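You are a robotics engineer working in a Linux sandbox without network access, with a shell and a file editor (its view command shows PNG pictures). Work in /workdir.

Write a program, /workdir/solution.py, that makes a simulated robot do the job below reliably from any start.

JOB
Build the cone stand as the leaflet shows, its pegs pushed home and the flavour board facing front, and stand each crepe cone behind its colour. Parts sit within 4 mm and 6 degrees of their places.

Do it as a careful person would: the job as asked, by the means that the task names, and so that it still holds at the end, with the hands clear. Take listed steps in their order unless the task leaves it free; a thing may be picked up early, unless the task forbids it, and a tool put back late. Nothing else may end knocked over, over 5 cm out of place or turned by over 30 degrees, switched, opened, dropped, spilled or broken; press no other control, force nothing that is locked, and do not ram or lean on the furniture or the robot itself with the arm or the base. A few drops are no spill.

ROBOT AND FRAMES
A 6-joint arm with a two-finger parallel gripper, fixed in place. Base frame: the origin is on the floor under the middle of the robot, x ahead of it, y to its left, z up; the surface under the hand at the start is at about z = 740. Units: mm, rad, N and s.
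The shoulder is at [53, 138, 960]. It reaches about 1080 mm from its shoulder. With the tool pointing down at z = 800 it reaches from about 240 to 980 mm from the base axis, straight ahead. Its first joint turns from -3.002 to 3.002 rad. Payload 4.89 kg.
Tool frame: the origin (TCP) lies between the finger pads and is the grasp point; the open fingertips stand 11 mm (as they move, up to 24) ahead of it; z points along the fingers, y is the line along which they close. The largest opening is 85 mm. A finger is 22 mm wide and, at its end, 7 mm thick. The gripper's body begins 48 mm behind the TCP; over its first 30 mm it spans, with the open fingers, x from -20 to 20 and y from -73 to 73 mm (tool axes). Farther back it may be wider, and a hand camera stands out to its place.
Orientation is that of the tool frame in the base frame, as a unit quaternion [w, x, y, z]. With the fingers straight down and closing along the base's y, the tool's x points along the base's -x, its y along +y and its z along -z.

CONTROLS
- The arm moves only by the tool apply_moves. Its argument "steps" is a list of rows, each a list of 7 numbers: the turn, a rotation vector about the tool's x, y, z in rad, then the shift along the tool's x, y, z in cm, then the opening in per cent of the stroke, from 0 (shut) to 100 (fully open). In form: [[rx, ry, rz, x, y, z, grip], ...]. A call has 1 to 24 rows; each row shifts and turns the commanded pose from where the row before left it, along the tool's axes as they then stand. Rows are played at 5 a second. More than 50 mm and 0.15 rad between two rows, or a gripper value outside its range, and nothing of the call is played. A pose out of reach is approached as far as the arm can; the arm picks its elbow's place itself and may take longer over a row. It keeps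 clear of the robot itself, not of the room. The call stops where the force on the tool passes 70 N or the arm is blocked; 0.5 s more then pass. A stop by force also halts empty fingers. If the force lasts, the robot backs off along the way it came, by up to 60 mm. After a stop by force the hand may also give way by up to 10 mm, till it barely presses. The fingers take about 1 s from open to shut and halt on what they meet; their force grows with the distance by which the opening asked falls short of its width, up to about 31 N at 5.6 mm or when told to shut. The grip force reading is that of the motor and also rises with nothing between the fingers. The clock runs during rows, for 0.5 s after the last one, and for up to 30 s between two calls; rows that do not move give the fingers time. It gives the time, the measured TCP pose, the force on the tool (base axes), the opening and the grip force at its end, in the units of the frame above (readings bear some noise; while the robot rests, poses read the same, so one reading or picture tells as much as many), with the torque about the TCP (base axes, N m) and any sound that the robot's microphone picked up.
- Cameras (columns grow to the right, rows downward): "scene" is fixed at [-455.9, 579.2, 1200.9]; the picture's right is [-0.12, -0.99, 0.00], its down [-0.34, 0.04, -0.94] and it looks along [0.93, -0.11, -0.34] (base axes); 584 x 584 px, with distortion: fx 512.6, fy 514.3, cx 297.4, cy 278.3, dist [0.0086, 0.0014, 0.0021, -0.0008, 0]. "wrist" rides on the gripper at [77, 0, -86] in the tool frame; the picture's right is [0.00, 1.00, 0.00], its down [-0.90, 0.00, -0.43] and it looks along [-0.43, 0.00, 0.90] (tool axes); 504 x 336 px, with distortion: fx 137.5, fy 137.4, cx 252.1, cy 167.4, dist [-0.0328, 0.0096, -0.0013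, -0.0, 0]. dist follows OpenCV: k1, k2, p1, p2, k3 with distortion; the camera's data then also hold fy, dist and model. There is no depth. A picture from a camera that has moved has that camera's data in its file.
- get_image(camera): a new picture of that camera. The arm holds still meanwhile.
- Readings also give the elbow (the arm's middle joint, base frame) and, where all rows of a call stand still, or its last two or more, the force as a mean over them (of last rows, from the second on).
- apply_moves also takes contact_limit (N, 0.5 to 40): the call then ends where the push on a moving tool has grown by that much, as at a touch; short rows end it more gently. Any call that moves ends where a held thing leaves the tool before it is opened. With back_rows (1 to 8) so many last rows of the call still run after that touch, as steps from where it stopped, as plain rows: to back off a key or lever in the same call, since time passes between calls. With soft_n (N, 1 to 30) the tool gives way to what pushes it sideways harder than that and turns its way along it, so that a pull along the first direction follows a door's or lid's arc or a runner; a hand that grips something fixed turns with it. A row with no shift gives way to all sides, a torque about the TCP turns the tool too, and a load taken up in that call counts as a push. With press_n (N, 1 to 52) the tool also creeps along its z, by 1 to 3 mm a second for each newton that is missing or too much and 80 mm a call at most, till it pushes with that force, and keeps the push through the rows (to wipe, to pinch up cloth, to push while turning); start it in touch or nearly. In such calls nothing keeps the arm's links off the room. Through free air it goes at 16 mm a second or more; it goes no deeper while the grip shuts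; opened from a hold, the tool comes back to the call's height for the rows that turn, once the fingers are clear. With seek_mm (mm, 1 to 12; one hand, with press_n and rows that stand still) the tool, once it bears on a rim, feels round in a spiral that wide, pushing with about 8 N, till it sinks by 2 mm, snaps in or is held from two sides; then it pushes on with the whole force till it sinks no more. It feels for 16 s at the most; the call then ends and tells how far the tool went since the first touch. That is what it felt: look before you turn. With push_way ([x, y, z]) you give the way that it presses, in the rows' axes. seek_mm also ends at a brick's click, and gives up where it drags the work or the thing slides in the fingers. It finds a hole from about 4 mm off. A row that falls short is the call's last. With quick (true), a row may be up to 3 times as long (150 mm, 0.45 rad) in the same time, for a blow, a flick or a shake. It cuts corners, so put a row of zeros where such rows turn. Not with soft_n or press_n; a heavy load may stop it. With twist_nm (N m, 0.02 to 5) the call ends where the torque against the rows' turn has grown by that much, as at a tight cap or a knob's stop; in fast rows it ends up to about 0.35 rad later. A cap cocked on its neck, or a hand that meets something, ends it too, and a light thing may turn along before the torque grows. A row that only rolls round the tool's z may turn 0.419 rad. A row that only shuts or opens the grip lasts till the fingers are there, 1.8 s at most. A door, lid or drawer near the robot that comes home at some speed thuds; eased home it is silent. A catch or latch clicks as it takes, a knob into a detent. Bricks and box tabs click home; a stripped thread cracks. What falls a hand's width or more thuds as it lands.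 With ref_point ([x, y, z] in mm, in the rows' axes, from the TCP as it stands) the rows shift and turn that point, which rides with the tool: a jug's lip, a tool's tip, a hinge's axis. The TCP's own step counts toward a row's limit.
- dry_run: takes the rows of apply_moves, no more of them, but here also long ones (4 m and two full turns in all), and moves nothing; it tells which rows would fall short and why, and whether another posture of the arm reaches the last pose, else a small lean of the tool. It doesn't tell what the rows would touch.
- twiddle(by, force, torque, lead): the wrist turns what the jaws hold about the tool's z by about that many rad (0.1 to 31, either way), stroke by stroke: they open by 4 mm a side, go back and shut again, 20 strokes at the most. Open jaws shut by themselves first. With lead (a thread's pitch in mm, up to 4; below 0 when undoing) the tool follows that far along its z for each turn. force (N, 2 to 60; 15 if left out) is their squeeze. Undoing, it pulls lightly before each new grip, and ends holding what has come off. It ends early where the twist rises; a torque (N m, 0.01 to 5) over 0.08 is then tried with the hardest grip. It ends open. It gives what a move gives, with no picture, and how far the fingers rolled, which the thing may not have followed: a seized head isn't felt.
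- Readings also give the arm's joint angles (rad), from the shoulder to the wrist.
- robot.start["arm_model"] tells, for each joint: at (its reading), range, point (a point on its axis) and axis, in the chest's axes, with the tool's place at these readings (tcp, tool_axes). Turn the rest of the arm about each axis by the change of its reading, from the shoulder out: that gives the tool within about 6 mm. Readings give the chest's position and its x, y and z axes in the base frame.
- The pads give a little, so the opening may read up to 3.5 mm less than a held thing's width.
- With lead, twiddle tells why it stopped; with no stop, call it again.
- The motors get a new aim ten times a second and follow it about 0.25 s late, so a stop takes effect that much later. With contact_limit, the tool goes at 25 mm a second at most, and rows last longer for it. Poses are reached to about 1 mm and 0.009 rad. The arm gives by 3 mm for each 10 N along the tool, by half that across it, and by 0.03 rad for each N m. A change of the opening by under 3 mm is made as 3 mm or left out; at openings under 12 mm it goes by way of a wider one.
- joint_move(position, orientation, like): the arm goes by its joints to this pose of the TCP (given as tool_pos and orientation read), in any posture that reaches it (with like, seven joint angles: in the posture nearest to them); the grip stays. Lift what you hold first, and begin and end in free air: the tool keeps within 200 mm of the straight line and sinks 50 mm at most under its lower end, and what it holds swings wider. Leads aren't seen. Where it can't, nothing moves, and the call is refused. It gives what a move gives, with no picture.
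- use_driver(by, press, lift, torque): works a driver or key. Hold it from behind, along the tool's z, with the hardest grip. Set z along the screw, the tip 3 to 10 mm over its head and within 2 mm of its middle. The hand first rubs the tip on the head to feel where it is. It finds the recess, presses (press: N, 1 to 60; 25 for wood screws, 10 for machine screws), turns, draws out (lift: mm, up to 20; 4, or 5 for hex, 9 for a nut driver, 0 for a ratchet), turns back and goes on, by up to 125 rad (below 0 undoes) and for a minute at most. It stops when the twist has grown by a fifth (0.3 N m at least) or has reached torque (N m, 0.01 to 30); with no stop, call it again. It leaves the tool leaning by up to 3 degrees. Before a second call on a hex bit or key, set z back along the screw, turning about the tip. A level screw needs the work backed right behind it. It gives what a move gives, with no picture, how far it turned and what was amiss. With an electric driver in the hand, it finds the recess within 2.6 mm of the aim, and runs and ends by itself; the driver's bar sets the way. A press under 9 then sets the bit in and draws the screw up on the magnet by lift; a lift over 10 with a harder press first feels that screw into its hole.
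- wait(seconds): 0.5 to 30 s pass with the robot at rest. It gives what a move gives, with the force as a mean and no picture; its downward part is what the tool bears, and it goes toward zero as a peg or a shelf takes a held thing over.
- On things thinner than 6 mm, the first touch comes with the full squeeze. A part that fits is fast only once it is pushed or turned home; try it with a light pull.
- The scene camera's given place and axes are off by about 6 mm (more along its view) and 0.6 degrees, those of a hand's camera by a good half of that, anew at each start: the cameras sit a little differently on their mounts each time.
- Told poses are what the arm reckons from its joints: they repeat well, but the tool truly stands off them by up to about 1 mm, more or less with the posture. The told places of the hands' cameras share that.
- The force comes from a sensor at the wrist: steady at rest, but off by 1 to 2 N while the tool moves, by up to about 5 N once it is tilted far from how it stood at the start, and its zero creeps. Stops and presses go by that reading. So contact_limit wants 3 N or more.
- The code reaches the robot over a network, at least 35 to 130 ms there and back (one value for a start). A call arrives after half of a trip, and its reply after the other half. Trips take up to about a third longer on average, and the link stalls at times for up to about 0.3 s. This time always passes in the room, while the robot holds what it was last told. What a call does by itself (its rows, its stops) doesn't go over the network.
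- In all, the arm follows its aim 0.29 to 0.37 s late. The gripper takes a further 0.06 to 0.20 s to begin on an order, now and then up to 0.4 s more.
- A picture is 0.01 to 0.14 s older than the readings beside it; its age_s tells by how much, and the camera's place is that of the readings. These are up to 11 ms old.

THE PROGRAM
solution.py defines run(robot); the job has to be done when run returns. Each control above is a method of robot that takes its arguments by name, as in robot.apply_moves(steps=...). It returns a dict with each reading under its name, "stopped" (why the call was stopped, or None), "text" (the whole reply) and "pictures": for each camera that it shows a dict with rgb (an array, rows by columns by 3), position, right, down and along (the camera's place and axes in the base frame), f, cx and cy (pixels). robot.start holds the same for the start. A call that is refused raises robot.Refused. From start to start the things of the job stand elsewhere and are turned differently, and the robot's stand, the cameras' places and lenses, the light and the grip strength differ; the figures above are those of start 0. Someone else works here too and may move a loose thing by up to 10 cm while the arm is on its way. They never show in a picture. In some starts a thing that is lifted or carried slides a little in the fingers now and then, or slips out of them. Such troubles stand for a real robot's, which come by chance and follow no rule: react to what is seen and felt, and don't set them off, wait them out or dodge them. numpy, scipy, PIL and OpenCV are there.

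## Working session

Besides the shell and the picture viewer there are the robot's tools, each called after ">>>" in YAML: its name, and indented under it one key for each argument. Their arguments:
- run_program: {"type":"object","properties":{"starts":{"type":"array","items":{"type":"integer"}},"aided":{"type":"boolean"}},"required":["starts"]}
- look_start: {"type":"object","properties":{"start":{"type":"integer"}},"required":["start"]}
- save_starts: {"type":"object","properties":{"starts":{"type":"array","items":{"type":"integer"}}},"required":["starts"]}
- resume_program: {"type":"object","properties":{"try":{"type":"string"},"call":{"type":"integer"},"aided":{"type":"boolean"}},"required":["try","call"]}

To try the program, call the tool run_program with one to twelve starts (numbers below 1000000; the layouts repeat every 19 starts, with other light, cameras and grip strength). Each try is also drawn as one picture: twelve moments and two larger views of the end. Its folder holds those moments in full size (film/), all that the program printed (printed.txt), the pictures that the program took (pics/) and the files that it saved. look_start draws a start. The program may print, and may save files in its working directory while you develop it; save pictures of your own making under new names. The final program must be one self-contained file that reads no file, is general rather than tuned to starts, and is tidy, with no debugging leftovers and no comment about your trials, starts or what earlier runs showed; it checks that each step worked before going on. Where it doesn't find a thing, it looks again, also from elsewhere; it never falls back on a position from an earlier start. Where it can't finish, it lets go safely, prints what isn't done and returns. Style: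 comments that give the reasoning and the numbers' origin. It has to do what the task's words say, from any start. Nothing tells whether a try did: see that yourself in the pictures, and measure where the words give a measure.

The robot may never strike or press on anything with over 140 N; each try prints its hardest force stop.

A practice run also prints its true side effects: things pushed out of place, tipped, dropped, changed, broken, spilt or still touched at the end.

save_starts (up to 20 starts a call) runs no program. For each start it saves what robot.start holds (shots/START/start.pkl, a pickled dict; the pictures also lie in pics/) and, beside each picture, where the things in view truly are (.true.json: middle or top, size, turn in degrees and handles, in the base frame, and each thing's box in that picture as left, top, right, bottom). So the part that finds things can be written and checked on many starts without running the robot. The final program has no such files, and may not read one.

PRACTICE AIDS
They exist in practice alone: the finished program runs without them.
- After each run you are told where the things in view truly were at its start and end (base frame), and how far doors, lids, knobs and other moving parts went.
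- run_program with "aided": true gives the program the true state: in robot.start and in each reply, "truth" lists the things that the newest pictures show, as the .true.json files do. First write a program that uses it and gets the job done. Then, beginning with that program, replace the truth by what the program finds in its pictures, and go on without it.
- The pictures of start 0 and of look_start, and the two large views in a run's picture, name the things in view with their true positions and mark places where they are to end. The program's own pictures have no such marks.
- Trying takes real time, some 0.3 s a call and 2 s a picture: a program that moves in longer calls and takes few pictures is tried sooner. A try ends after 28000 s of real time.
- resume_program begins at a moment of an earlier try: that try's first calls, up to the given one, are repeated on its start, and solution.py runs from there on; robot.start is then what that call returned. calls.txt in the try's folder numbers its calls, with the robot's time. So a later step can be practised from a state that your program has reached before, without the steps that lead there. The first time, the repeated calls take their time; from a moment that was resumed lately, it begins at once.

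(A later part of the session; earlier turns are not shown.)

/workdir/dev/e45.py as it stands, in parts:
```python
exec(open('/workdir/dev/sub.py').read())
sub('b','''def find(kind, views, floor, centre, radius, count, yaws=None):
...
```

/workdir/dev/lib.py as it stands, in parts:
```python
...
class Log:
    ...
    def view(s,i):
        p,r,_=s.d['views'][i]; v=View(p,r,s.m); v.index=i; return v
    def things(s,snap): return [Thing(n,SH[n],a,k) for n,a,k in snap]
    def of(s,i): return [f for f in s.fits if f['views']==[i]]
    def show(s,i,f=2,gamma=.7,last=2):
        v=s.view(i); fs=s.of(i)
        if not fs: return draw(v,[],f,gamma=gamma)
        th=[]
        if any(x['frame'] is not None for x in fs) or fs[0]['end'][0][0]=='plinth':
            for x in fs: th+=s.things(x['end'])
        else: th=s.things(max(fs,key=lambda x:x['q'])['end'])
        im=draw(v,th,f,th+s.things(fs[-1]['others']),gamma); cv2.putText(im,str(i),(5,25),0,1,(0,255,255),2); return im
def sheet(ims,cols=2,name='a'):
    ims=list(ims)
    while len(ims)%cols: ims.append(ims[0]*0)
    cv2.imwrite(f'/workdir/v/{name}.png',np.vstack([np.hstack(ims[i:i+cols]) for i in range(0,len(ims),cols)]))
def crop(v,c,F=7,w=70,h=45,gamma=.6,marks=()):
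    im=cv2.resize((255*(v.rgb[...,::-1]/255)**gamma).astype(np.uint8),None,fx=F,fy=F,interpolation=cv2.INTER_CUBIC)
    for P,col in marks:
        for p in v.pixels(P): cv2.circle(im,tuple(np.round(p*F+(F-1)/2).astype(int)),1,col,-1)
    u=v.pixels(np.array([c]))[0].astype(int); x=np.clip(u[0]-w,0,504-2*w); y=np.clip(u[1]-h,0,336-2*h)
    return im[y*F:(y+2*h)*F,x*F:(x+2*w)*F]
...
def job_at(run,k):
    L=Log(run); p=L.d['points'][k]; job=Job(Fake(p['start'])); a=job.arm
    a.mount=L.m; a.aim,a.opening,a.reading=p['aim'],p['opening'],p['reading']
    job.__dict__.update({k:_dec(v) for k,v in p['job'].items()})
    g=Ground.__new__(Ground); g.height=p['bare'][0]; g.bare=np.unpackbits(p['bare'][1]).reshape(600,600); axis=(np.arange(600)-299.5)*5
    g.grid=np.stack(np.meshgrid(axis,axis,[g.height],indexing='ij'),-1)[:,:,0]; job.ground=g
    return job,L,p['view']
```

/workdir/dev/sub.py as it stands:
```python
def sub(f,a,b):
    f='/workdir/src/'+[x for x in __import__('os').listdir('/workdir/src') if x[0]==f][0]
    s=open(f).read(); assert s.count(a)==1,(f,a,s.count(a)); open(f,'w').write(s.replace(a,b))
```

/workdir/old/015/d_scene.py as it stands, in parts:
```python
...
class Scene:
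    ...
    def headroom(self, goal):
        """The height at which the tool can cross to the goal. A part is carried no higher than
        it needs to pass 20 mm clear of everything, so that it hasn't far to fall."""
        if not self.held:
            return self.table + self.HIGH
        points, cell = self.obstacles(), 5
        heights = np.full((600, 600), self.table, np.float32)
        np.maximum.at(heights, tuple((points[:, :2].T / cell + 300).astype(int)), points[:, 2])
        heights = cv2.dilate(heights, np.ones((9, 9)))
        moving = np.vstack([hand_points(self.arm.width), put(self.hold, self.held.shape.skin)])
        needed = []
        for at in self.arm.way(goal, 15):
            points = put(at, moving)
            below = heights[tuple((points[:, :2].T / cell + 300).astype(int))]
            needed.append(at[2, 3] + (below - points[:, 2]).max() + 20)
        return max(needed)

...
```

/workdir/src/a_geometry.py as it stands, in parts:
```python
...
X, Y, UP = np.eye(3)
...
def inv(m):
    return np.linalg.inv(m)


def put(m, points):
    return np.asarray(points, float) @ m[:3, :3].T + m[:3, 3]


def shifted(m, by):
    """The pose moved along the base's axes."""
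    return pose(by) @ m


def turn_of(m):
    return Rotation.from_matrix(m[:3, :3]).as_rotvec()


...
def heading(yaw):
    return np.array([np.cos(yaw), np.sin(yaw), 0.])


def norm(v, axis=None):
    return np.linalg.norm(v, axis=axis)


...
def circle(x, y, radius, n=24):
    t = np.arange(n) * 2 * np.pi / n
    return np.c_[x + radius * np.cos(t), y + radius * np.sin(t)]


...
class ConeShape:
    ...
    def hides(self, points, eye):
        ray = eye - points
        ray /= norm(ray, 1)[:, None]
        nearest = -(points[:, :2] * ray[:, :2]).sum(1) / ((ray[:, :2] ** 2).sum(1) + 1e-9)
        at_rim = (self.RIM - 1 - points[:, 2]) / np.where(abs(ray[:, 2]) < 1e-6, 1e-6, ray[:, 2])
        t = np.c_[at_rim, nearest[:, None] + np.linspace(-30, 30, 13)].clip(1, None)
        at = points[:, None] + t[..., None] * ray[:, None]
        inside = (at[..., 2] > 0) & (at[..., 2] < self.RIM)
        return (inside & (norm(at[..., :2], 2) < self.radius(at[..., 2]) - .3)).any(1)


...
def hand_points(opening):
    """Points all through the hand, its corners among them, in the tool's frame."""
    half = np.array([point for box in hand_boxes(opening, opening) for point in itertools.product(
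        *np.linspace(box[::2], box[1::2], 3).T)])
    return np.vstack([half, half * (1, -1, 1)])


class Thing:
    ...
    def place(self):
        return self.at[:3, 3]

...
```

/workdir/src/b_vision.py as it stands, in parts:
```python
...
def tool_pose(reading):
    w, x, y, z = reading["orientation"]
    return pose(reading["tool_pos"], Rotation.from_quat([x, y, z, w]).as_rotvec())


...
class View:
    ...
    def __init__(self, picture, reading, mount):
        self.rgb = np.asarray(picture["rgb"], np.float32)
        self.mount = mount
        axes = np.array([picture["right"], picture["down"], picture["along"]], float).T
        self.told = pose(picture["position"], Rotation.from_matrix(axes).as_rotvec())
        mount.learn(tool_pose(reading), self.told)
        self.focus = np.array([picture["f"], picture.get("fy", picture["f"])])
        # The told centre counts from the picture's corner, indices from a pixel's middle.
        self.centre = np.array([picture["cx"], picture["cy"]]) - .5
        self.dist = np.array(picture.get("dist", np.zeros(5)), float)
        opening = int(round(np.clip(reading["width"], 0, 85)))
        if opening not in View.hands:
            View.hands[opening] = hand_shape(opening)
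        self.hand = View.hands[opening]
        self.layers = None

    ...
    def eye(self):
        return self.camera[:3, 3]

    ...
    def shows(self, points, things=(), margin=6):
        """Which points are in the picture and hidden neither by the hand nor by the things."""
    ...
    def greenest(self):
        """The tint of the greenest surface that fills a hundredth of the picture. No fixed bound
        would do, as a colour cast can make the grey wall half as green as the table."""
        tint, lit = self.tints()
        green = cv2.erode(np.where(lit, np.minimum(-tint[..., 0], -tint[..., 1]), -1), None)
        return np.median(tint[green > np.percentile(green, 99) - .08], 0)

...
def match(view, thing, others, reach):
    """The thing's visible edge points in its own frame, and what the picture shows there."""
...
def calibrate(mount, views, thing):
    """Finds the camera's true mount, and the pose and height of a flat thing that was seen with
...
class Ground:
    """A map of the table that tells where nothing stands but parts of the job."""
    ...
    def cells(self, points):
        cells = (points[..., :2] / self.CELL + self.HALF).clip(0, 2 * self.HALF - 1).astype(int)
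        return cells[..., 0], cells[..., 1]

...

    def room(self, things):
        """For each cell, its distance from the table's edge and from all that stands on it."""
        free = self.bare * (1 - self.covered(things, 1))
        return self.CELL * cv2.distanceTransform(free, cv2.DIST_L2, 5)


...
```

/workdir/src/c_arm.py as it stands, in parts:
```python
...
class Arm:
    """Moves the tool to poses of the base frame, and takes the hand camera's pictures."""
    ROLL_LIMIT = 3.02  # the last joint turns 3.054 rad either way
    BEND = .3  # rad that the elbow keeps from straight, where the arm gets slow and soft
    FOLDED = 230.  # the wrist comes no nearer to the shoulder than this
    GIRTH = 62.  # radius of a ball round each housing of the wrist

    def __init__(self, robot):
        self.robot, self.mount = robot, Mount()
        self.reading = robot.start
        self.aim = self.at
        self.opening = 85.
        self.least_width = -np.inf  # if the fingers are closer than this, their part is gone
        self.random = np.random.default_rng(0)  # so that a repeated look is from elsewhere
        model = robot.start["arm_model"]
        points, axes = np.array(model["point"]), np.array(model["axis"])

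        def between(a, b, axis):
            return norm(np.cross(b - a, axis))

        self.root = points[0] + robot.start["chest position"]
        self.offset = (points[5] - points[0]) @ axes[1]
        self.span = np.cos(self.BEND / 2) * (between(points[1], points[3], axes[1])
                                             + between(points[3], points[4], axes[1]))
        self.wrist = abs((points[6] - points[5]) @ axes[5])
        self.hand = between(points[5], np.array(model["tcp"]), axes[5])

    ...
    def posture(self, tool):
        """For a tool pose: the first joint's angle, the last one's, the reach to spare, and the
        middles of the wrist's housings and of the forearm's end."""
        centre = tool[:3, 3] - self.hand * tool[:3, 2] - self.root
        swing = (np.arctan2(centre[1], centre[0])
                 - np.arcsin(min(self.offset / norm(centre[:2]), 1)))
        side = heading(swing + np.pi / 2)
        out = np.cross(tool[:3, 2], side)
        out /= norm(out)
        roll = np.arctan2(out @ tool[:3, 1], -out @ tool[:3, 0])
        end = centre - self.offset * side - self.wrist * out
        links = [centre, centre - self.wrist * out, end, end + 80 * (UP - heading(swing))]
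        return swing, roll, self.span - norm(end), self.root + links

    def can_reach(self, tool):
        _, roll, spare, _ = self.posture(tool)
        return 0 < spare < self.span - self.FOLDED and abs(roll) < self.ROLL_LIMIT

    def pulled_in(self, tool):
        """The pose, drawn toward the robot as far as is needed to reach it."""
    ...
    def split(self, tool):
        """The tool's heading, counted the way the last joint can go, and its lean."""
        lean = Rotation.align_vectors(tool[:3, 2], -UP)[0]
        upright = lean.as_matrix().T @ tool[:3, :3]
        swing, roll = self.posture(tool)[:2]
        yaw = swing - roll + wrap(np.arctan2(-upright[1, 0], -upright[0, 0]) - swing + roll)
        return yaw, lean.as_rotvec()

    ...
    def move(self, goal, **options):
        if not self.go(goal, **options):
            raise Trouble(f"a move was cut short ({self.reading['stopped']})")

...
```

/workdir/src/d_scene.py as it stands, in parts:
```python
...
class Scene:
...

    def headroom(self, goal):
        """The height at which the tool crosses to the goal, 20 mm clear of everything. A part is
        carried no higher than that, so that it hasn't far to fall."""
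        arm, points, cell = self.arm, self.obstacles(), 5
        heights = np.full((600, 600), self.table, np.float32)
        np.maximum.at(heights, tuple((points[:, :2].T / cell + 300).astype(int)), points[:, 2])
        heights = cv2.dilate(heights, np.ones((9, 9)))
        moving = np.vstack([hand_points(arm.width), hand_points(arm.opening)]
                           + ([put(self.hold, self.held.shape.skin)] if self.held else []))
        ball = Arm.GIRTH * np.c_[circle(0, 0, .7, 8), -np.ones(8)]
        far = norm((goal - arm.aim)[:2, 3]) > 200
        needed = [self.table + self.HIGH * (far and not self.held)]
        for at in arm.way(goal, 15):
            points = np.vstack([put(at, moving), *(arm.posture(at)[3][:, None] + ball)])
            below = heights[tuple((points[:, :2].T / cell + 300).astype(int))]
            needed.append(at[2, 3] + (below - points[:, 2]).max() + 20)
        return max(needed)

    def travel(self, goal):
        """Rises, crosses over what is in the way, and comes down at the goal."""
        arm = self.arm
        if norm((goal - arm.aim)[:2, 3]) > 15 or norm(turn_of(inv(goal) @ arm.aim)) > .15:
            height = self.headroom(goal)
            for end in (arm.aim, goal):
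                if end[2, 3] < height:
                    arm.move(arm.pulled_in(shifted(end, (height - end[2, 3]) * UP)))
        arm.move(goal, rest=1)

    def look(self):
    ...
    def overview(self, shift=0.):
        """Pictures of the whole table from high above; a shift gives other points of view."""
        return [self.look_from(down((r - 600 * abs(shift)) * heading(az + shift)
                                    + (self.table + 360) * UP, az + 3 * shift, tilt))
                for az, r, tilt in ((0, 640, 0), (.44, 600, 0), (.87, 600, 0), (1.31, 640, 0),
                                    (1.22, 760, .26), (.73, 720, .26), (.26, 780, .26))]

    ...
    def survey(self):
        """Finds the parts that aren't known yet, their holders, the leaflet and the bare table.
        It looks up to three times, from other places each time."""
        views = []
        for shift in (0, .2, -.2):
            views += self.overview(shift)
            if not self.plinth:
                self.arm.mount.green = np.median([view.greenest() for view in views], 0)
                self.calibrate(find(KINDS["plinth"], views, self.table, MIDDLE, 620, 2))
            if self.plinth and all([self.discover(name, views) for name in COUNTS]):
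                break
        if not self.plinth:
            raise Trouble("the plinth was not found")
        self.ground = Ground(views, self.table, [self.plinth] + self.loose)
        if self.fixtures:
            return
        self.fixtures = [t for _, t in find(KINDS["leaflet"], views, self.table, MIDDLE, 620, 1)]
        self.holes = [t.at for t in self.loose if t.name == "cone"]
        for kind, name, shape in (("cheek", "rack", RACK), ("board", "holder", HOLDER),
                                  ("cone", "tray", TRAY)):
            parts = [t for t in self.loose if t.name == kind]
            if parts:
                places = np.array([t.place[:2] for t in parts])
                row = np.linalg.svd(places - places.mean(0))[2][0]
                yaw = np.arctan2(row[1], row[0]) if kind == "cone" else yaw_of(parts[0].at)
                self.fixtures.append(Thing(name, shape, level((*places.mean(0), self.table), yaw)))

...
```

View /workdir/v/a.png

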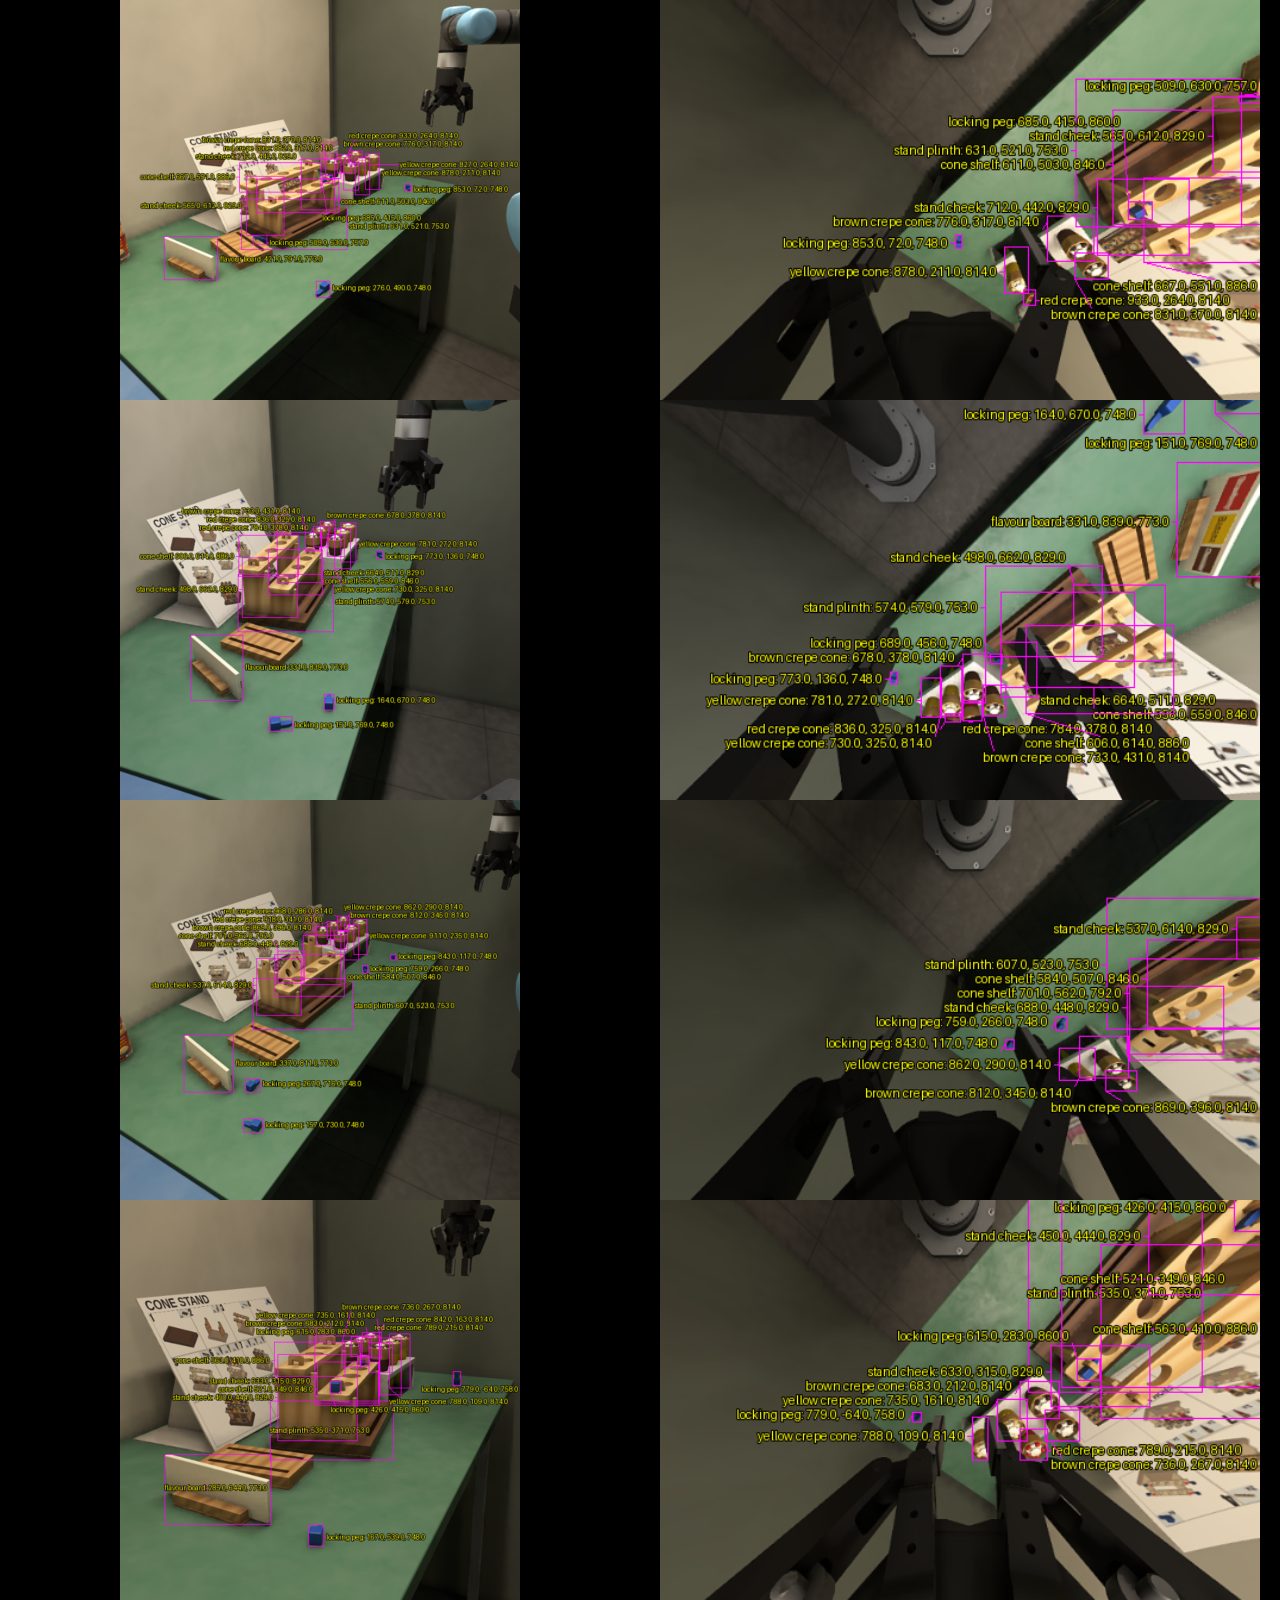

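```bash
cd /workdir && grep -n -A40 "DROPPED peg let fall \[733" runs/043_start204/trace.txt | cut -c1-330 | grep -v "^[0-9]*-locate" | head -40; echo; grep -A60 "DROPPED peg let fall \[562" runs/043_start205/trace.txt | cut -c1-200 | head -24
```

```text
211:DROPPED peg let fall [733.0 67.6 959.2]
212-== point 11 peg call 381 t 828.80
213-searching peg [746.7 75.0 748.0]
214-#110 #111 #112 #113 stand 0.75 [-0.8 -0.2 0.3] -0.001
216-#114 #115 #116 #117 stand 0.079 [-4.0 -15.0 0.1] 0.017
218-found [779.3 -62.9 758.2] [-1.0 0.0 0.0] truth (779.00 -64.00 758.00) 90
219-plan peg 101.01 12.00 [-0.6 0.0 -0.8] 80
220-stopped stopped in row 7: the arm was blocked; the commanded pose is now the measured one
221-TROUBLE peg a move was cut short (stopped in row 7: the arm was blocked; the commanded pose is now the measured one) [800.0 -84.3 844.3]
222-== point 12 peg call 401 t 909.20
223-plan peg 101.01 12.00 [-0.6 0.0 -0.8] 80
224-stopped stopped in row 3: the arm was blocked (hand on something outside); the commanded pose is now the mea
225-TROUBLE peg a move was cut short (stopped in row 3: the arm was blocked (hand on something outside); the commanded pose is now the measured one) [790.5 -72.1 847.4]
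226-== point 13 peg call 402 t 934.20
227-plan peg 101.01 12.00 [-0.6 0.0 -0.8] 80
228-stopped stopped in row 3: the arm was blocked (hand on something outside); the commanded pose is now the mea
229-TROUBLE peg a move was cut short (stopped in row 3: the arm was blocked (hand on something outside); the commanded pose is now the measured one) [791.3 -72.7 849.8]
230-== point 14 peg call 403 t 957.40
231-plan peg 101.01 12.00 [-0.6 0.0 -0.8] 80
232-stopped stopped in row 2: the arm was blocked (hand on something outside); the commanded pose is now the mea
233-TROUBLE peg a move was cut short (stopped in row 2: the arm was blocked (hand on something outside); the commanded pose is now the measured one) [781.2 -61.2 849.1]
234-== point 15 peg call 404 t 982.30
235-plan peg 101.01 12.00 [-0.6 0.0 -0.8] 80
236-stopped stopped in row 3: the arm was blocked; the commanded pose is now the measured one
237-TROUBLE peg a move was cut short (stopped in row 3: the arm was blocked; the commanded pose is now the measured one) [783.5 -62.7 849.7]
238-== point 16 peg call 405 t 1008.20
239-plan peg 101.01 12.00 [-0.6 0.0 -0.8] 80
240-stopped stopped in row 2: the arm was blocked (hand on something outside); the commanded pose is now the mea
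241-TROUBLE peg a move was cut short (stopped in row 2: the arm was blocked (hand on something outside); the commanded pose is now the measured one) [774.2 -52.8 850.2]
242-== point 17 peg call 406 t 1034.40
243-plan peg 101.01 12.00 [-0.6 0.0 -0.8] 80
244-stopped stopped in row 3: the arm was blocked; the commanded pose is now the measured one
245-TROUBLE peg a move was cut short (stopped in row 3: the arm was blocked; the commanded pose is now the measured one) [776.8 -55.2 851.9]
246-== point 18 peg call 407 t 1059.20
247-plan peg 101.01 12.00 [-0.6 0.0 -0.8] 80
248-stopped stopped in row 2: the arm was blocked (hand on something outside); the commanded pose is now the mea
249-TROUBLE peg a move was cut short (stopped in row 2: the arm was blocked (hand on something outside); the commanded pose is now the measured one) [767.3 -45.9 851.8]
250-== point 19 peg call 408 t 1082.80
251-plan peg 101.01 12.00 [-0.6 0.0 -0.8] 80

DROPPED peg let fall [562.8 153.7 874.5]
#58 #59 #60 #61 stand 0.87 [-0.059 -0.139 -0.041] 0.000
sits 0.93 0.94 [0.083 0.385 0.460] 0.005
sits 0.85 0.86 [-0.201 0.234 0.032] 0.008
== point 6 peg call 214 t 471.20
searching peg [568.9 160.1 749.7]
#62 #63 #64 #65 stand 0.86 [-0.4 -1.5 0.0] 0.002
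locate peg [89.4 69.8 475.5 201.9 747.9 0.0 0.0 1.0] [80.7 75.2 470.6 194.9 751.9 0.9 -0.4 -0.2] [76.8 79.0 471.1 194.9 757.9 -1.0 0.2 0.1]
#66 #67 #68 #69 stand 0.81 [-0.3 0.5 -0.1] -0.001
locate peg [98.5 81.2 478.1 201.1 747.6 0.0 -1.0 0.0] [98.5 81.2 478.1 201.1 747.6 0.0 -1.0 0.0] [98.5 81.2 478.1 201.1 747.6 0.0 -1.0 0.0]
found [478.1 201.1 747.6] [0.0 -1.0 0.0] truth (479.00 200.00 748.00) 90
plan peg 276.95 12.00 [-0.0 0.0 -1.0] 80
#70 spot peg 0.98 [-0.7 0.4 0.0]
#71 spot peg 0.85 [0.6 0.2 0.0]
gripped 17.20 39.20 [0.0 0.5 0.6]
lifted 17.20 [0.400 0.500 0.000]
#72 #73 poke False -9.50 [0.0 0.6 1.4] [0.030 0.020 0.010]
== point 7 peg call 250 t 577.60
searching peg [523.0 162.9 747.7]
#74 #75 #76 #77 stand 0.89 [-0.021 -0.380 0.195] 0.001
locate peg [96.9 77.5 524.9 164.3 747.9 0.0 0.0 1.0] [93.3 78.9 522.7 164.1 747.6 0.0 -1.0 0.0] [93.2 78.9 522.7 164.1 747.6 0.0 -1.0 0.0]
#78 #79 #80 #81 stand 0.88 [0.6 0.2 -0.3] -0.005
locate peg
#82 #83 #84 #85 #86 #87 #88 stand 0.77 [0.1 0.8 1.1] 0.002
```

```bash
cd /workdir && cat > dev/q10.py <<'E'
exec(open('/workdir/dev/lib.py').read())
ims=[]
for r in sys.argv[1:]:
    job,L,_=job_at(r,0); g=job.ground
    im=cv2.cvtColor(g.bare*90,cv2.COLOR_GRAY2BGR)
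    for t in job.things:
        c=g.cells(t.skin); im[c]=(255,200,0) if t.name!='leaflet' else (0,0,255)
    cv2.circle(im,(300,300),4,(0,255,0),-1)
    ims.append(np.ascontiguousarray(im[220:560,220:560][::-1,::-1]))
sheet(ims,4)
E
python3 dev/q10.py 043_start200 043_start201 043_start202 043_start203 043_start204 043_start205 042_start269 042_start283
```

```text
(no output)
```

View /workdir/v/a.png

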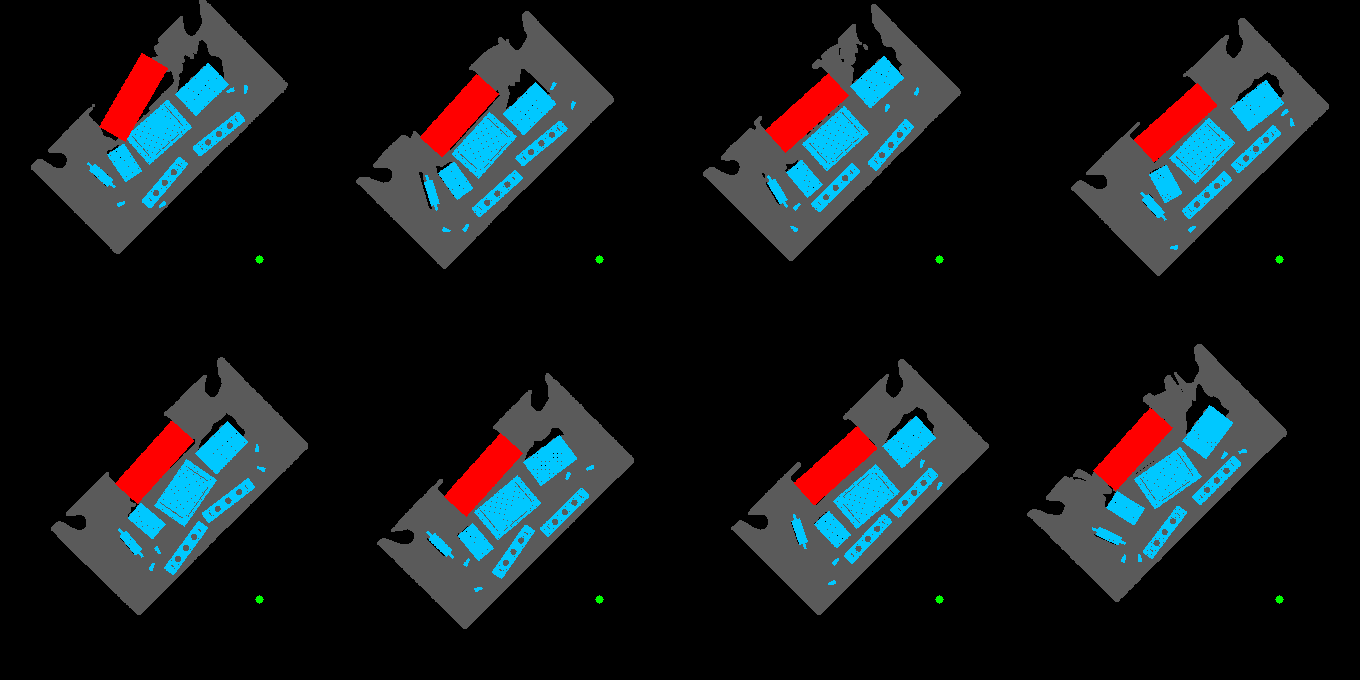

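```bash
cd /workdir && cat > dev/q11.py <<'E'
exec(open('/workdir/dev/lib.py').read())
for f in sorted(glob.glob('/workdir/runs/04[23]*/log.pkl')+glob.glob('/workdir/runs/034*/log.pkl')):
    r=f.split('/')[-2]+'/../'+f.split('/')[-2]
    job,L,_=job_at(r,0); g=job.ground
    n,lab,st,_=cv2.connectedComponentsWithStats(g.bare); k=1+st[1:,4].argmax()
    P=g.grid[lab==k][:,:2].astype(np.float32)
    c,s,a=cv2.minAreaRect(P); box=cv2.boxPoints((c,s,a))
    # normals
    out=[]
    for i in range(4):
        m=(box[i]+box[i-1])/2; nrm=(m-c)/norm(m-c); out.append((np.degrees(np.arctan2(nrm[1],nrm[0])),m@nrm,nrm))
    out.sort(key=lambda o:o[0])
    right=min(out,key=lambda o:abs(o[0]+45)); back=min(out,key=lambda o:abs(o[0]-45)); left=min(out,key=lambda o:abs(o[0]-135))
    best={'r':(9999,),'b':(9999,)}
    for i,(p,rd,_) in enumerate(L.d['views']):
        T=tool_pose(rd); links=job.arm.posture(T)[3]; H=put(T,hand_points(85))
        for key,w in (('r',right),('b',back)):
            d=min((w[1]-links[:,:2]@w[2]).min()-62,(w[1]-H[:,:2]@w[2]).min())
            best[key]=min(best[key],(round(d),i))
    pegs=np.array([t.place[:2] for t in job.loose if t.name=='peg'])
    print(f.split('/')[-2],np.round(s),[(round(o[0],1),round(o[1])) for o in out],best,'pegs',round((right[1]-pegs@right[2]).min()),round((left[1]-pegs@left[2]).min()))
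E
python3 dev/q11.py | sed 's/np.float32//g'; sed -n '/^def hand_points/,/^class Thing/p' src/*.py
```

```text
034_start1 [ 636. 1227.] [(np.float64(-135.0), -513), (np.float64(-45.0), 633), (np.float64(45.0), 1149), (np.float64(135.0), 594)] {'r': (62, 39), 'b': (155, 35)} pegs 181 160
034_start11 [ 636. 1227.] [(np.float64(-135.0), -513), (np.float64(-45.0), 633), (np.float64(45.0), 1149), (np.float64(135.0), 594)] {'r': (62, 39), 'b': (155, 35)} pegs 181 160
034_start13 [ 629. 1209.] [(np.float64(-135.0), -368), (np.float64(-45.0), 721), (np.float64(45.0), 997), (np.float64(135.0), 488)] {'r': (96, 39), 'b': (57, 9)} pegs 182 160
034_start14 [ 635. 1224.] [(np.float64(-135.3), -367), (np.float64(-45.3), 731), (np.float64(44.7), 1002), (np.float64(134.7), 492)] {'r': (108, 96), 'b': (62, 9)} pegs 205 229
034_start16 [ 631. 1215.] [(np.float64(-135.4), -516), (np.float64(-45.4), 671), (np.float64(44.6), 1147), (np.float64(134.6), 544)] {'r': (91, 123), 'b': (159, 34)} pegs 241 178
034_start17 [ 636. 1220.] [(np.float64(-135.0), -562), (np.float64(-45.0), 629), (np.float64(45.0), 1199), (np.float64(135.0), 590)] {'r': (111, 0), 'b': (197, 35)} pegs 234 187
034_start18 [ 629. 1213.] [(np.float64(-135.2), -419), (np.float64(-45.2), 672), (np.float64(44.8), 1048), (np.float64(134.8), 541)] {'r': (118, 69), 'b': (95, 9)} pegs 196 152
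034_start9 [ 633. 1223.] [(np.float64(-135.0), -414), (np.float64(-45.0), 583), (np.float64(45.0), 1047), (np.float64(135.0), 640)] {'r': (65, 0), 'b': (94, 9)} pegs 192 127
042_start224 [ 632. 1222.] [(np.float64(-135.2), -363), (np.float64(-45.2), 628), (np.float64(44.8), 995), (np.float64(134.8), 594)] {'r': (111, 0), 'b': (41, 9)} pegs 196 203
042_start23 [ 629. 1216.] [(np.float64(-135.0), -364), (np.float64(-45.0), 732), (np.float64(45.0), 993), (np.float64(135.0), 484)] {'r': (140, 102), 'b': (49, 9)} pegs 256 220
042_start254 [ 629. 1220.] [(np.float64(-135.0), -364), (np.float64(-45.0), 781), (np.float64(45.0), 993), (np.float64(135.0), 438)] {'r': (70, 73), 'b': (64, 9)} pegs 144 163
042_start256 [ 632. 1219.] [(np.float64(-135.2), -419), (np.float64(-45.2), 574), (np.float64(44.8), 1051), (np.float64(134.8), 646)] {'r': (56, 0), 'b': (95, 9)} pegs 187 129
042_start269 [ 625. 1213.] [(np.float64(-135.2), -370), (np.float64(-45.2), 722), (np.float64(44.8), 995), (np.float64(134.8), 491)] {'r': (113, 119), 'b': (55, 9)} pegs 307 167
042_start271 [ 628. 1213.] [(np.float64(-135.4), -467), (np.float64(-45.4), 619), (np.float64(44.6), 1095), (np.float64(134.6), 594)] {'r': (87, 53), 'b': (139, 9)} pegs 173 176
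042_start283 [ 638. 1222.] [(np.float64(-135.3), -562), (np.float64(-45.3), 621), (np.float64(44.7), 1200), (np.float64(134.7), 601)] {'r': (93, 115), 'b': (198, 35)} pegs 232 192
042_start298 [ 636. 1220.] [(np.float64(-135.0), -368), (np.float64(-45.0), 728), (np.float64(45.0), 1004), (np.float64(135.0), 491)] {'r': (103, 39), 'b': (61, 9)} pegs 189 164
043_start200 [ 632. 1217.] [(np.float64(-135.5), -515), (np.float64(-45.5), 719), (np.float64(44.5), 1147), (np.float64(134.5), 498)] {'r': (153, 77), 'b': (153, 71)} pegs 172 200
043_start201 [ 632. 1213.] [(np.float64(-135.2), -514), (np.float64(-45.2), 623), (np.float64(44.8), 1146), (np.float64(134.8), 590)] {'r': (57, 50), 'b': (155, 45)} pegs 174 151
043_start202 [ 629. 1214.] [(np.float64(-135.3), -516), (np.float64(-45.3), 672), (np.float64(44.7), 1145), (np.float64(134.7), 542)] {'r': (156, 0), 'b': (127, 88)} pegs 160 135
043_start203 [ 632. 1217.] [(np.float64(-135.3), -367), (np.float64(-45.3), 725), (np.float64(44.7), 999), (np.float64(134.7), 492)] {'r': (46, 64), 'b': (54, 9)} pegs 190 159
043_start204 [ 633. 1220.] [(np.float64(-135.0), -368), (np.float64(-45.0), 728), (np.float64(45.0), 1001), (np.float64(135.0), 491)] {'r': (-11, 117), 'b': (60, 9)} pegs 202 227
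043_start205 [ 626. 1216.] [(np.float64(-135.0), -368), (np.float64(-45.0), 626), (np.float64(45.0), 993), (np.float64(135.0), 590)] {'r': (107, 0), 'b': (39, 9)} pegs 195 200
def hand_points(opening):
    """Points all through the hand, its corners among them, in the tool's frame."""
    half = np.array([point for box in hand_boxes(opening, opening) for point in itertools.product(
        *np.linspace(box[::2], box[1::2], 3).T)])
    return np.vstack([half, half * (1, -1, 1)])


class Thing:
```

```bash
cd /workdir && grep -A400 "== point 7 peg" runs/043_start205/trace.txt | grep -v "locate peg$" | cut -c1-170 | head -48; cat > dev/q12.py <<'E'
exec(open('/workdir/dev/lib.py').read())
L=Log(sys.argv[1]); c=np.array(eval(sys.argv[2]),float)
ims=[]
for i in map(int,sys.argv[3:]):
    v=L.view(i); T=[t for t in L.d['views'][i][2] if 'peg' in t['name'] and norm(c-t['centre'])<60]; print(i,[(t['centre'],t['tilt'],t['yaw']) for t in T],v.eye)
    im=crop(v,c,4,45,36,.8); cv2.putText(im,str(i),(5,25),0,1,(0,255,255),2); ims.append(im)
sheet(ims,4)
E
python3 dev/q12.py 043_start205 523,163,748 78 79 80 81
```

```text
== point 7 peg call 250 t 577.60
searching peg [523.0 162.9 747.7]
#74 #75 #76 #77 stand 0.89 [-0.021 -0.380 0.195] 0.001
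locate peg [96.9 77.5 524.9 164.3 747.9 0.0 0.0 1.0] [93.3 78.9 522.7 164.1 747.6 0.0 -1.0 0.0] [93.2 78.9 522.7 164.1 747.6 0.0 -1.0 0.0]
#78 #79 #80 #81 stand 0.88 [0.6 0.2 -0.3] -0.005
#82 #83 #84 #85 #86 #87 #88 stand 0.77 [0.1 0.8 1.1] 0.002
locate peg [87.6 75.4 451.8 187.0 750.8 -0.1 -0.1 1.0] [87.3 74.6 451.8 187.1 747.9 0.0 0.0 1.0] [74.8 82.3 449.6 193.1 758.1 -1.0 0.0 0.0]
#89 #90 #91 #92 stand 0.90 [-0.2 -0.4 -1.4] 0.002
locate peg [95.6 82.4 450.7 187.4 747.6 0.0 -1.0 0.0] [95.6 82.4 450.7 187.4 747.6 0.0 -1.0 0.0] [95.6 82.4 450.7 187.4 747.6 0.0 -1.0 0.0]
found [450.7 187.4 747.6] [0.0 -1.0 0.0] truth (451.00 187.00 748.00) 90
plan peg 194.20 12.00 [0.8 0.0 -0.6] 80
#93 spot peg 0.97 [-0.5 -0.5 0.0]
#94 spot peg 0.89 [-0.2 0.5 0.0]
gripped 17.20 38.80 [-0.4 -0.3 1.7]
lifted 17.20 [-1.1 0.3 0.7]
#95 #96 poke False -10.00 [-0.7 -0.6 2.3] [0.060 -0.010 -0.020]
== point 8 peg call 313 t 745.80
searching peg [417.2 232.6 758.4]
#97 #98 #99 #100 stand 0.88 [-0.262 -0.116 0.366] -0.000
locate peg [95.7 71.7 416.3 232.8 758.1 -1.0 0.0 0.0] [95.4 71.8 416.3 232.8 758.1 -1.0 0.0 0.0] [91.7 71.1 416.2 232.9 759.5 -1.0 0.0 0.0]
#101 #102 #103 #104 stand 0.79 [0.196 0.376 -0.195] -0.000
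locate peg [87.0 78.2 416.3 233.3 758.1 -1.0 0.0 0.0] [87.0 78.2 416.3 233.3 758.1 -1.0 0.0 0.0] [86.9 78.2 416.3 233.4 758.1 -1.0 0.0 0.0]
found [416.3 233.3 758.1] [-1.0 0.0 0.0] truth (418.00 233.00 758.00) 90
plan peg 104.65 12.00 [-0.6 0.0 -0.8] 80
#105 spot peg 0.97 [-0.4 -0.6 0.0]
#106 spot peg 0.000 [0.000 0.000 0.000]
TROUBLE peg the peg is no longer where it was [449.9 232.4 786.5]
== point 9 peg call 341 t 839.10
searching peg [415.9 232.7 758.1]
#107 #108 #109 #110 stand 0.86 [-0.465 -0.116 0.082] 0.001
locate peg [93.8 70.6 416.5 233.4 758.1 -1.0 0.0 0.0] [93.7 70.7 416.6 233.3 758.1 -1.0 0.0 0.0] [93.7 70.6 416.5 233.4 758.1 -1.0 0.0 0.0]
#111 #112 #113 #114 stand 0.81 [0.7 0.0 -0.2] -0.001
locate peg [90.3 78.3 416.5 233.2 758.1 -1.0 0.0 0.0] [90.2 78.3 416.5 233.2 758.1 -1.0 0.0 0.0] [90.1 78.1 416.5 233.2 758.1 -1.0 0.0 0.0]
found [416.5 233.2 758.1] [-1.0 0.0 0.0] truth (418.00 233.00 758.00) 90
plan peg 104.11 12.00 [-0.6 0.0 -0.8] 80
#115 spot peg 0.96 [-0.470 -0.132 0.000]
#116 spot peg 0.000 [0.000 0.000 0.000]
TROUBLE peg the peg is no longer where it was [450.4 232.4 786.0]
== point 10 peg call 369 t 933.30
searching peg [416.1 233.0 758.1]
#117 #118 #119 #120 stand 0.87 [-0.7 -0.1 0.3] 0.002
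locate peg [93.1 71.6 416.6 233.4 758.1 -1.0 0.0 0.0] [92.7 71.4 416.5 233.5 758.1 -1.0 0.0 0.0] [92.5 71.2 416.5 233.5 758.1 -1.0 0.0 0.0]
#121 #122 #123 #124 stand 0.81 [0.7 0.1 -0.1] -0.002
locate peg [88.5 78.0 416.5 233.3 758.1 -1.0 0.0 0.0] [88.4 78.0 416.5 233.3 758.1 -1.0 0.0 0.0] [88.1 77.9 416.5 233.4 758.1 -1.0 0.0 0.0]
found [416.5 233.3 758.1] [-1.0 0.0 0.0] truth (418.00 233.00 758.00) 90
plan peg 104.65 12.00 [-0.6 0.0 -0.8] 80
#125 spot peg 0.96 [-0.310 -0.362 0.000]
#126 spot peg 0.000 [0.000 0.000 0.000]
78 [([523.0, 164.0, 748.0], 90, 89.0)] [584.22 258.95 903.6 ]
79 [] [433.04 228.64 892.1 ]
80 [] [458.12  76.37 892.76]
81 [] [611.05  95.07 892.77]
```

View /workdir/v/a.png

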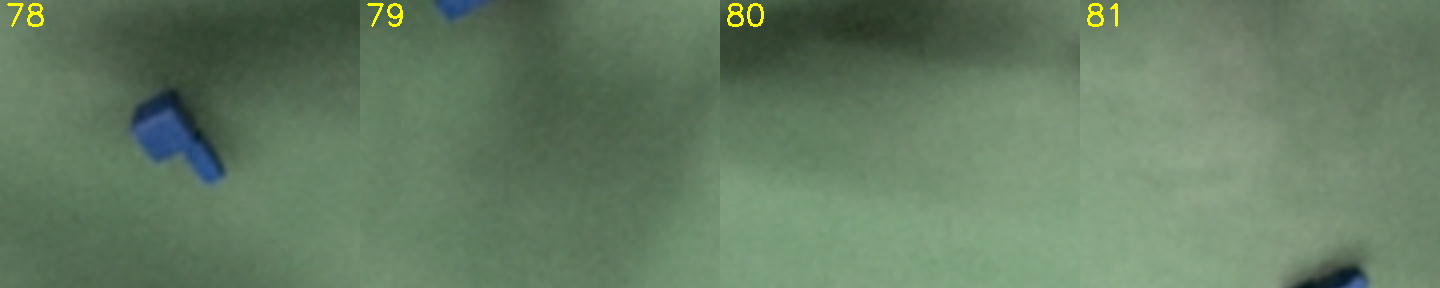

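```bash
cd /workdir && cat > dev/q13.py <<'E'
exec(open('/workdir/dev/lib.py').read())
L=Log(sys.argv[1])
sheet([L.show(int(i),1) for i in sys.argv[2:]],2)
E
python3 dev/q13.py 043_start205 105 106; grep -A400 "== point 10 peg" runs/043_start205/trace.txt | grep -E "plan|spot|TROUBLE|gripped" | head -24 | cut -c1-120
```

```text
plan peg 104.65 12.00 [-0.6 0.0 -0.8] 80
#125 spot peg 0.96 [-0.310 -0.362 0.000]
#126 spot peg 0.000 [0.000 0.000 0.000]
TROUBLE peg the peg is no longer where it was [450.7 231.5 786.5]
plan peg 104.63 12.00 [-0.6 0.0 -0.8] 80
#135 spot peg 0.98 [-0.7 -0.3 0.0]
#136 spot peg 0.000 [0.000 0.000 0.000]
TROUBLE peg the peg is no longer where it was [450.5 232.6 786.4]
plan peg 105.23 12.00 [-0.6 0.0 -0.8] 80
#145 spot peg 0.94 [-0.8 -0.8 0.0]
#146 spot peg 0.000 [0.000 0.000 0.000]
TROUBLE peg the peg is no longer where it was [450.1 233.5 786.3]
plan peg 118.76 12.00 [0.6 0.0 -0.8] 80
#155 spot peg 0.96 [-0.7 0.6 0.0]
#156 spot peg 0.95 [0.406 -0.075 0.000]
gripped 16.00 38.40 [-0.9 -0.6 0.3]
plan peg 8.69 0 [-0.0 0.0 -1.0] 0
#167 spot peg 0.99 [-0.208 -0.303 0.000]
#168 spot peg 0.93 [0.9 0.2 0.0]
gripped 16.00 38.50 [-0.4 0.4 1.8]
plan peg 8.69 0 [-0.0 0.0 -1.0] 0
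#173 spot peg 0.96 [1.6 1.3 0.0]
#174 spot peg 0.91 [-0.5 0.2 0.0]
gripped 16.00 38.60 [-0.7 0.3 2.2]
```

View /workdir/v/a.png

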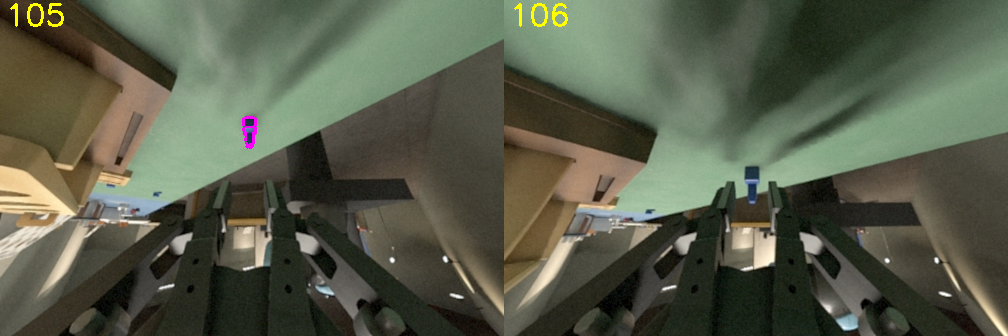

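```bash
cd /workdir && cat > dev/q14.py <<'E'
exec(open('/workdir/dev/lib.py').read())
L=Log('043_start205'); v=L.view(106); f=L.of(106)[0]
t=L.things(f['start'])[0]; O=L.things(f['others']); print(v.eye,t.place,t.sunk,f['q'],L.things(f['end'])[0].place)
print(v.shows(t.skin).mean(), [(o.name,v.shows(t.skin,[o]).mean()) for o in O], v.shows(t.skin,[t]).mean())
m=match(v,t,O,2); print(m and len(m[0]))
E
python3 dev/q14.py
```

```text
[558.32 228.26 802.17] [407.94 232.73 758.2 ] 0 0.0 [407.94 232.73 758.2 ]
1.0 [('plinth', np.float64(1.0)), ('cheek', np.float64(1.0)), ('cheek', np.float64(1.0)), ('shelf', np.float64(1.0)), ('shelf', np.float64(1.0)), ('board', np.float64(1.0)), ('peg', np.float64(1.0)), ('peg', np.float64(1.0)), ('peg', np.float64(1.0)), ('cone', np.float64(1.0)), ('cone', np.float64(1.0)), ('cone', np.float64(1.0)), ('cone', np.float64(0.0)), ('cone', np.float64(0.3111111111111111)), ('cone', np.float64(1.0)), ('leaflet', np.float64(1.0)), ('rack', np.float64(1.0)), ('holder', np.float64(1.0)), ('tray', np.float64(1.0))] 0.38222222222222224
None
```

```bash
cd /workdir && cat > dev/e46.py <<'E'
exec(open('/workdir/dev/sub.py').read())
# a cone behind the eye hides nothing
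sub('a','''        ray = eye - points
        ray /= norm(ray, 1)[:, None]
''','''        far = norm(eye - points, 1)[:, None]
        ray = (eye - points) / far
''')
sub('a','np.linspace(-30, 30, 13)].clip(1, None)','np.linspace(-30, 30, 13)].clip(1, far)')
# walls
sub('b','''    def room(self, things):''','''    def walls(self):
        """The table stands in a corner of the room, with walls at its back and at its right end.
        Gives those two edges, each as its outward normal and its distance from the base axis."""
        _, labels, sizes, _ = cv2.connectedComponentsWithStats(self.bare)
        top = self.grid[(self.bare > 0) & (sizes[labels, cv2.CC_STAT_AREA] > 1000)]
        corners = cv2.boxPoints(cv2.minAreaRect(np.float32(top[:, :2])))
        sides = (corners + np.roll(corners, 1, 0)) / 2
        normals = sides - corners.mean(0)
        normals /= norm(normals, 1)[:, None]
        return [(normal, normal @ side) for normal, side in zip(normals, sides) if normal[0] > 0]

    def room(self, things):''')
sub('c','''    GIRTH = 62.  # radius of a ball round each housing of the wrist
''','''    GIRTH = 62.  # radius of a ball round each housing of the wrist
    HAND = hand_points(85)
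''')
sub('c','''        self.opening = 85.
        self.least''','''        self.opening = 85.
        self.walls = []
        self.least''')
sub('c','''        """For a tool pose: the first joint's angle, the last one's, the reach to spare, and the
        middles of the wrist's housings and of the forearm's end."""''','''        """For a tool pose: the first joint's angle, the last one's, how much farther the arm
        could go if it keeps 25 mm from the walls, and the middles of the wrist's housings and
        of the forearm's end."""''')
sub('c','''        links = [centre, centre - self.wrist * out, end, end + 80 * (UP - heading(swing))]
        return swing, roll, self.span - norm(end), self.root + links

    def can_reach(self, tool):
        _, roll, spare, _ = self.posture(tool)
        return 0 < spare < self.span - self.FOLDED and abs(roll) < self.ROLL_LIMIT
''','''        links = self.root + [centre, centre - self.wrist * out, end,
                             end + 80 * (UP - heading(swing))]
        hand = put(tool, self.HAND)
        spare = [far - 25 - max(max(links[:, :2] @ way) + self.GIRTH, (hand[:, :2] @ way).max())
                 for way, far in self.walls]
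        return swing, roll, min([self.span - norm(end)] + spare), links

    def can_reach(self, tool):
        _, roll, spare, links = self.posture(tool)
        return spare > 0 and norm(links[2] - self.root) > self.FOLDED and abs(roll) < self.ROLL_LIMIT
''')
sub('d','''                self.calibrate(find''','''                self.arm.walls = Ground(views, self.table, ()).walls()
                self.calibrate(find''')
sub('d','((0, 640, 0), (.44, 600, 0),','((.1, 630, 0), (.47, 600, 0),')
# low carrying
sub('d','''    def headroom(self, goal):
        """The height at which the tool crosses to the goal, 20 mm clear of everything. A part is
        carried no higher than that, so that it hasn't far to fall."""
''','''    def headroom(self, way):
        """For each pose of a way, the height at which the tool is 20 mm clear of everything."""
''')
sub('d','''        far = norm((goal - arm.aim)[:2, 3]) > 200
        needed = [self.table + self.HIGH * (far and not self.held)]
        for at in arm.way(goal, 15):
''','''        needed = []
        for at in way:
''')
sub('d','''        return max(needed)

    def travel(self, goal):
        """Rises, crosses over what is in the way, and comes down at the goal."""
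        arm = self.arm
        if norm((goal - arm.aim)[:2, 3]) > 15 or norm(turn_of(inv(goal) @ arm.aim)) > .15:
            height = self.headroom(goal)
            for end in (arm.aim, goal):
                if end[2, 3] < height:
                    arm.move(arm.pulled_in(shifted(end, (height - end[2, 3]) * UP)))
        arm.move(goal, rest=1)
''','''        return np.array(needed)

    def travel(self, goal):
        """Rises, crosses over what is in the way, and comes down at the goal. A part is carried
        low for as long as the way is free, so that it hasn't far to fall."""
        def at_height(at, z):
            return arm.pulled_in(shifted(at, (z - at[2, 3]) * UP))

        arm = self.arm
        far = norm((goal - arm.aim)[:2, 3])
        if far > 15 or norm(turn_of(inv(goal) @ arm.aim)) > .15:
            way = arm.way(goal, 15)
            needed = self.headroom(way)
            height = max(needed.max(), self.table + self.HIGH * (far > 200 and not self.held))
            low = max(arm.aim[2, 3], needed[0])
            free = np.argmax(needed > low) - 2
            if self.held and free > 3 and low < height - 50:
                arm.move(at_height(arm.aim, low))
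                arm.move(at_height(way[free], low))
            for end in (arm.aim, goal):
                if end[2, 3] < height:
                    arm.move(at_height(end, height))
        arm.move(goal, rest=1)
''')
E
python3 dev/e46.py && cat > dev/q15.py <<'E'
exec(open('/workdir/dev/lib.py').read())
for f in sorted(glob.glob('/workdir/runs/04[23]*/log.pkl')+glob.glob('/workdir/runs/03[12]*/log.pkl')):
    r=f.split('/')[-2]+'/../'+f.split('/')[-2]
    L=Log(r); L.m.error=np.eye(4); vs=[L.view(i) for i in range(7)]; L.m.green=np.median([v.greenest() for v in vs],0)
    print(f.split('/')[-2],[(round(float(np.degrees(np.arctan2(n[1],n[0]))),1),round(float(d))) for n,d in Ground(vs,740.,()).walls()])
E
python3 dev/q15.py
```

```text
031_start0 [(-45.7, 670), (44.3, 1102)]
031_start10 [(-45.2, 738), (44.8, 1152)]
031_start11 [(-45.0, 636), (45.0, 1160)]
031_start2 [(-45.0, 619), (45.0, 1138)]
031_start7 [(-45.0, 778), (45.0, 993)]
031_start9 [(-45.0, 573), (45.0, 1054)]
032_start11 [(-45.0, 636), (45.0, 1156)]
032_start12 [(-45.0, 679), (45.0, 1156)]
032_start13 [(-45.2, 722), (44.8, 1002)]
032_start14 [(-45.0, 728), (45.0, 990)]
032_start15 [(-45.2, 623), (44.8, 995)]
032_start16 [(-45.0, 672), (45.0, 1153)]
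032_start2 [(-45.0, 619), (45.0, 1138)]
032_start9 [(-45.0, 573), (45.0, 1054)]
042_start224 [(-45.3, 630), (44.7, 996)]
042_start23 [(-45.0, 732), (45.0, 1001)]
042_start254 [(-45.0, 778), (45.0, 1001)]
042_start256 [(-45.4, 571), (44.6, 1043)]
042_start269 [(-45.0, 725), (45.0, 993)]
042_start271 [(-45.4, 619), (44.6, 1095)]
042_start283 [(-45.2, 623), (44.8, 1197)]
042_start298 [(-45.0, 721), (45.0, 990)]
043_start200 [(-45.5, 720), (44.5, 1146)]
043_start201 [(-45.4, 628), (44.6, 1144)]
043_start202 [(-45.0, 679), (45.0, 1146)]
043_start203 [(-45.0, 725), (45.0, 1008)]
043_start204 [(-44.5, 729), (45.5, 1002)]
043_start205 [(-45.0, 633), (45.0, 997)]
```

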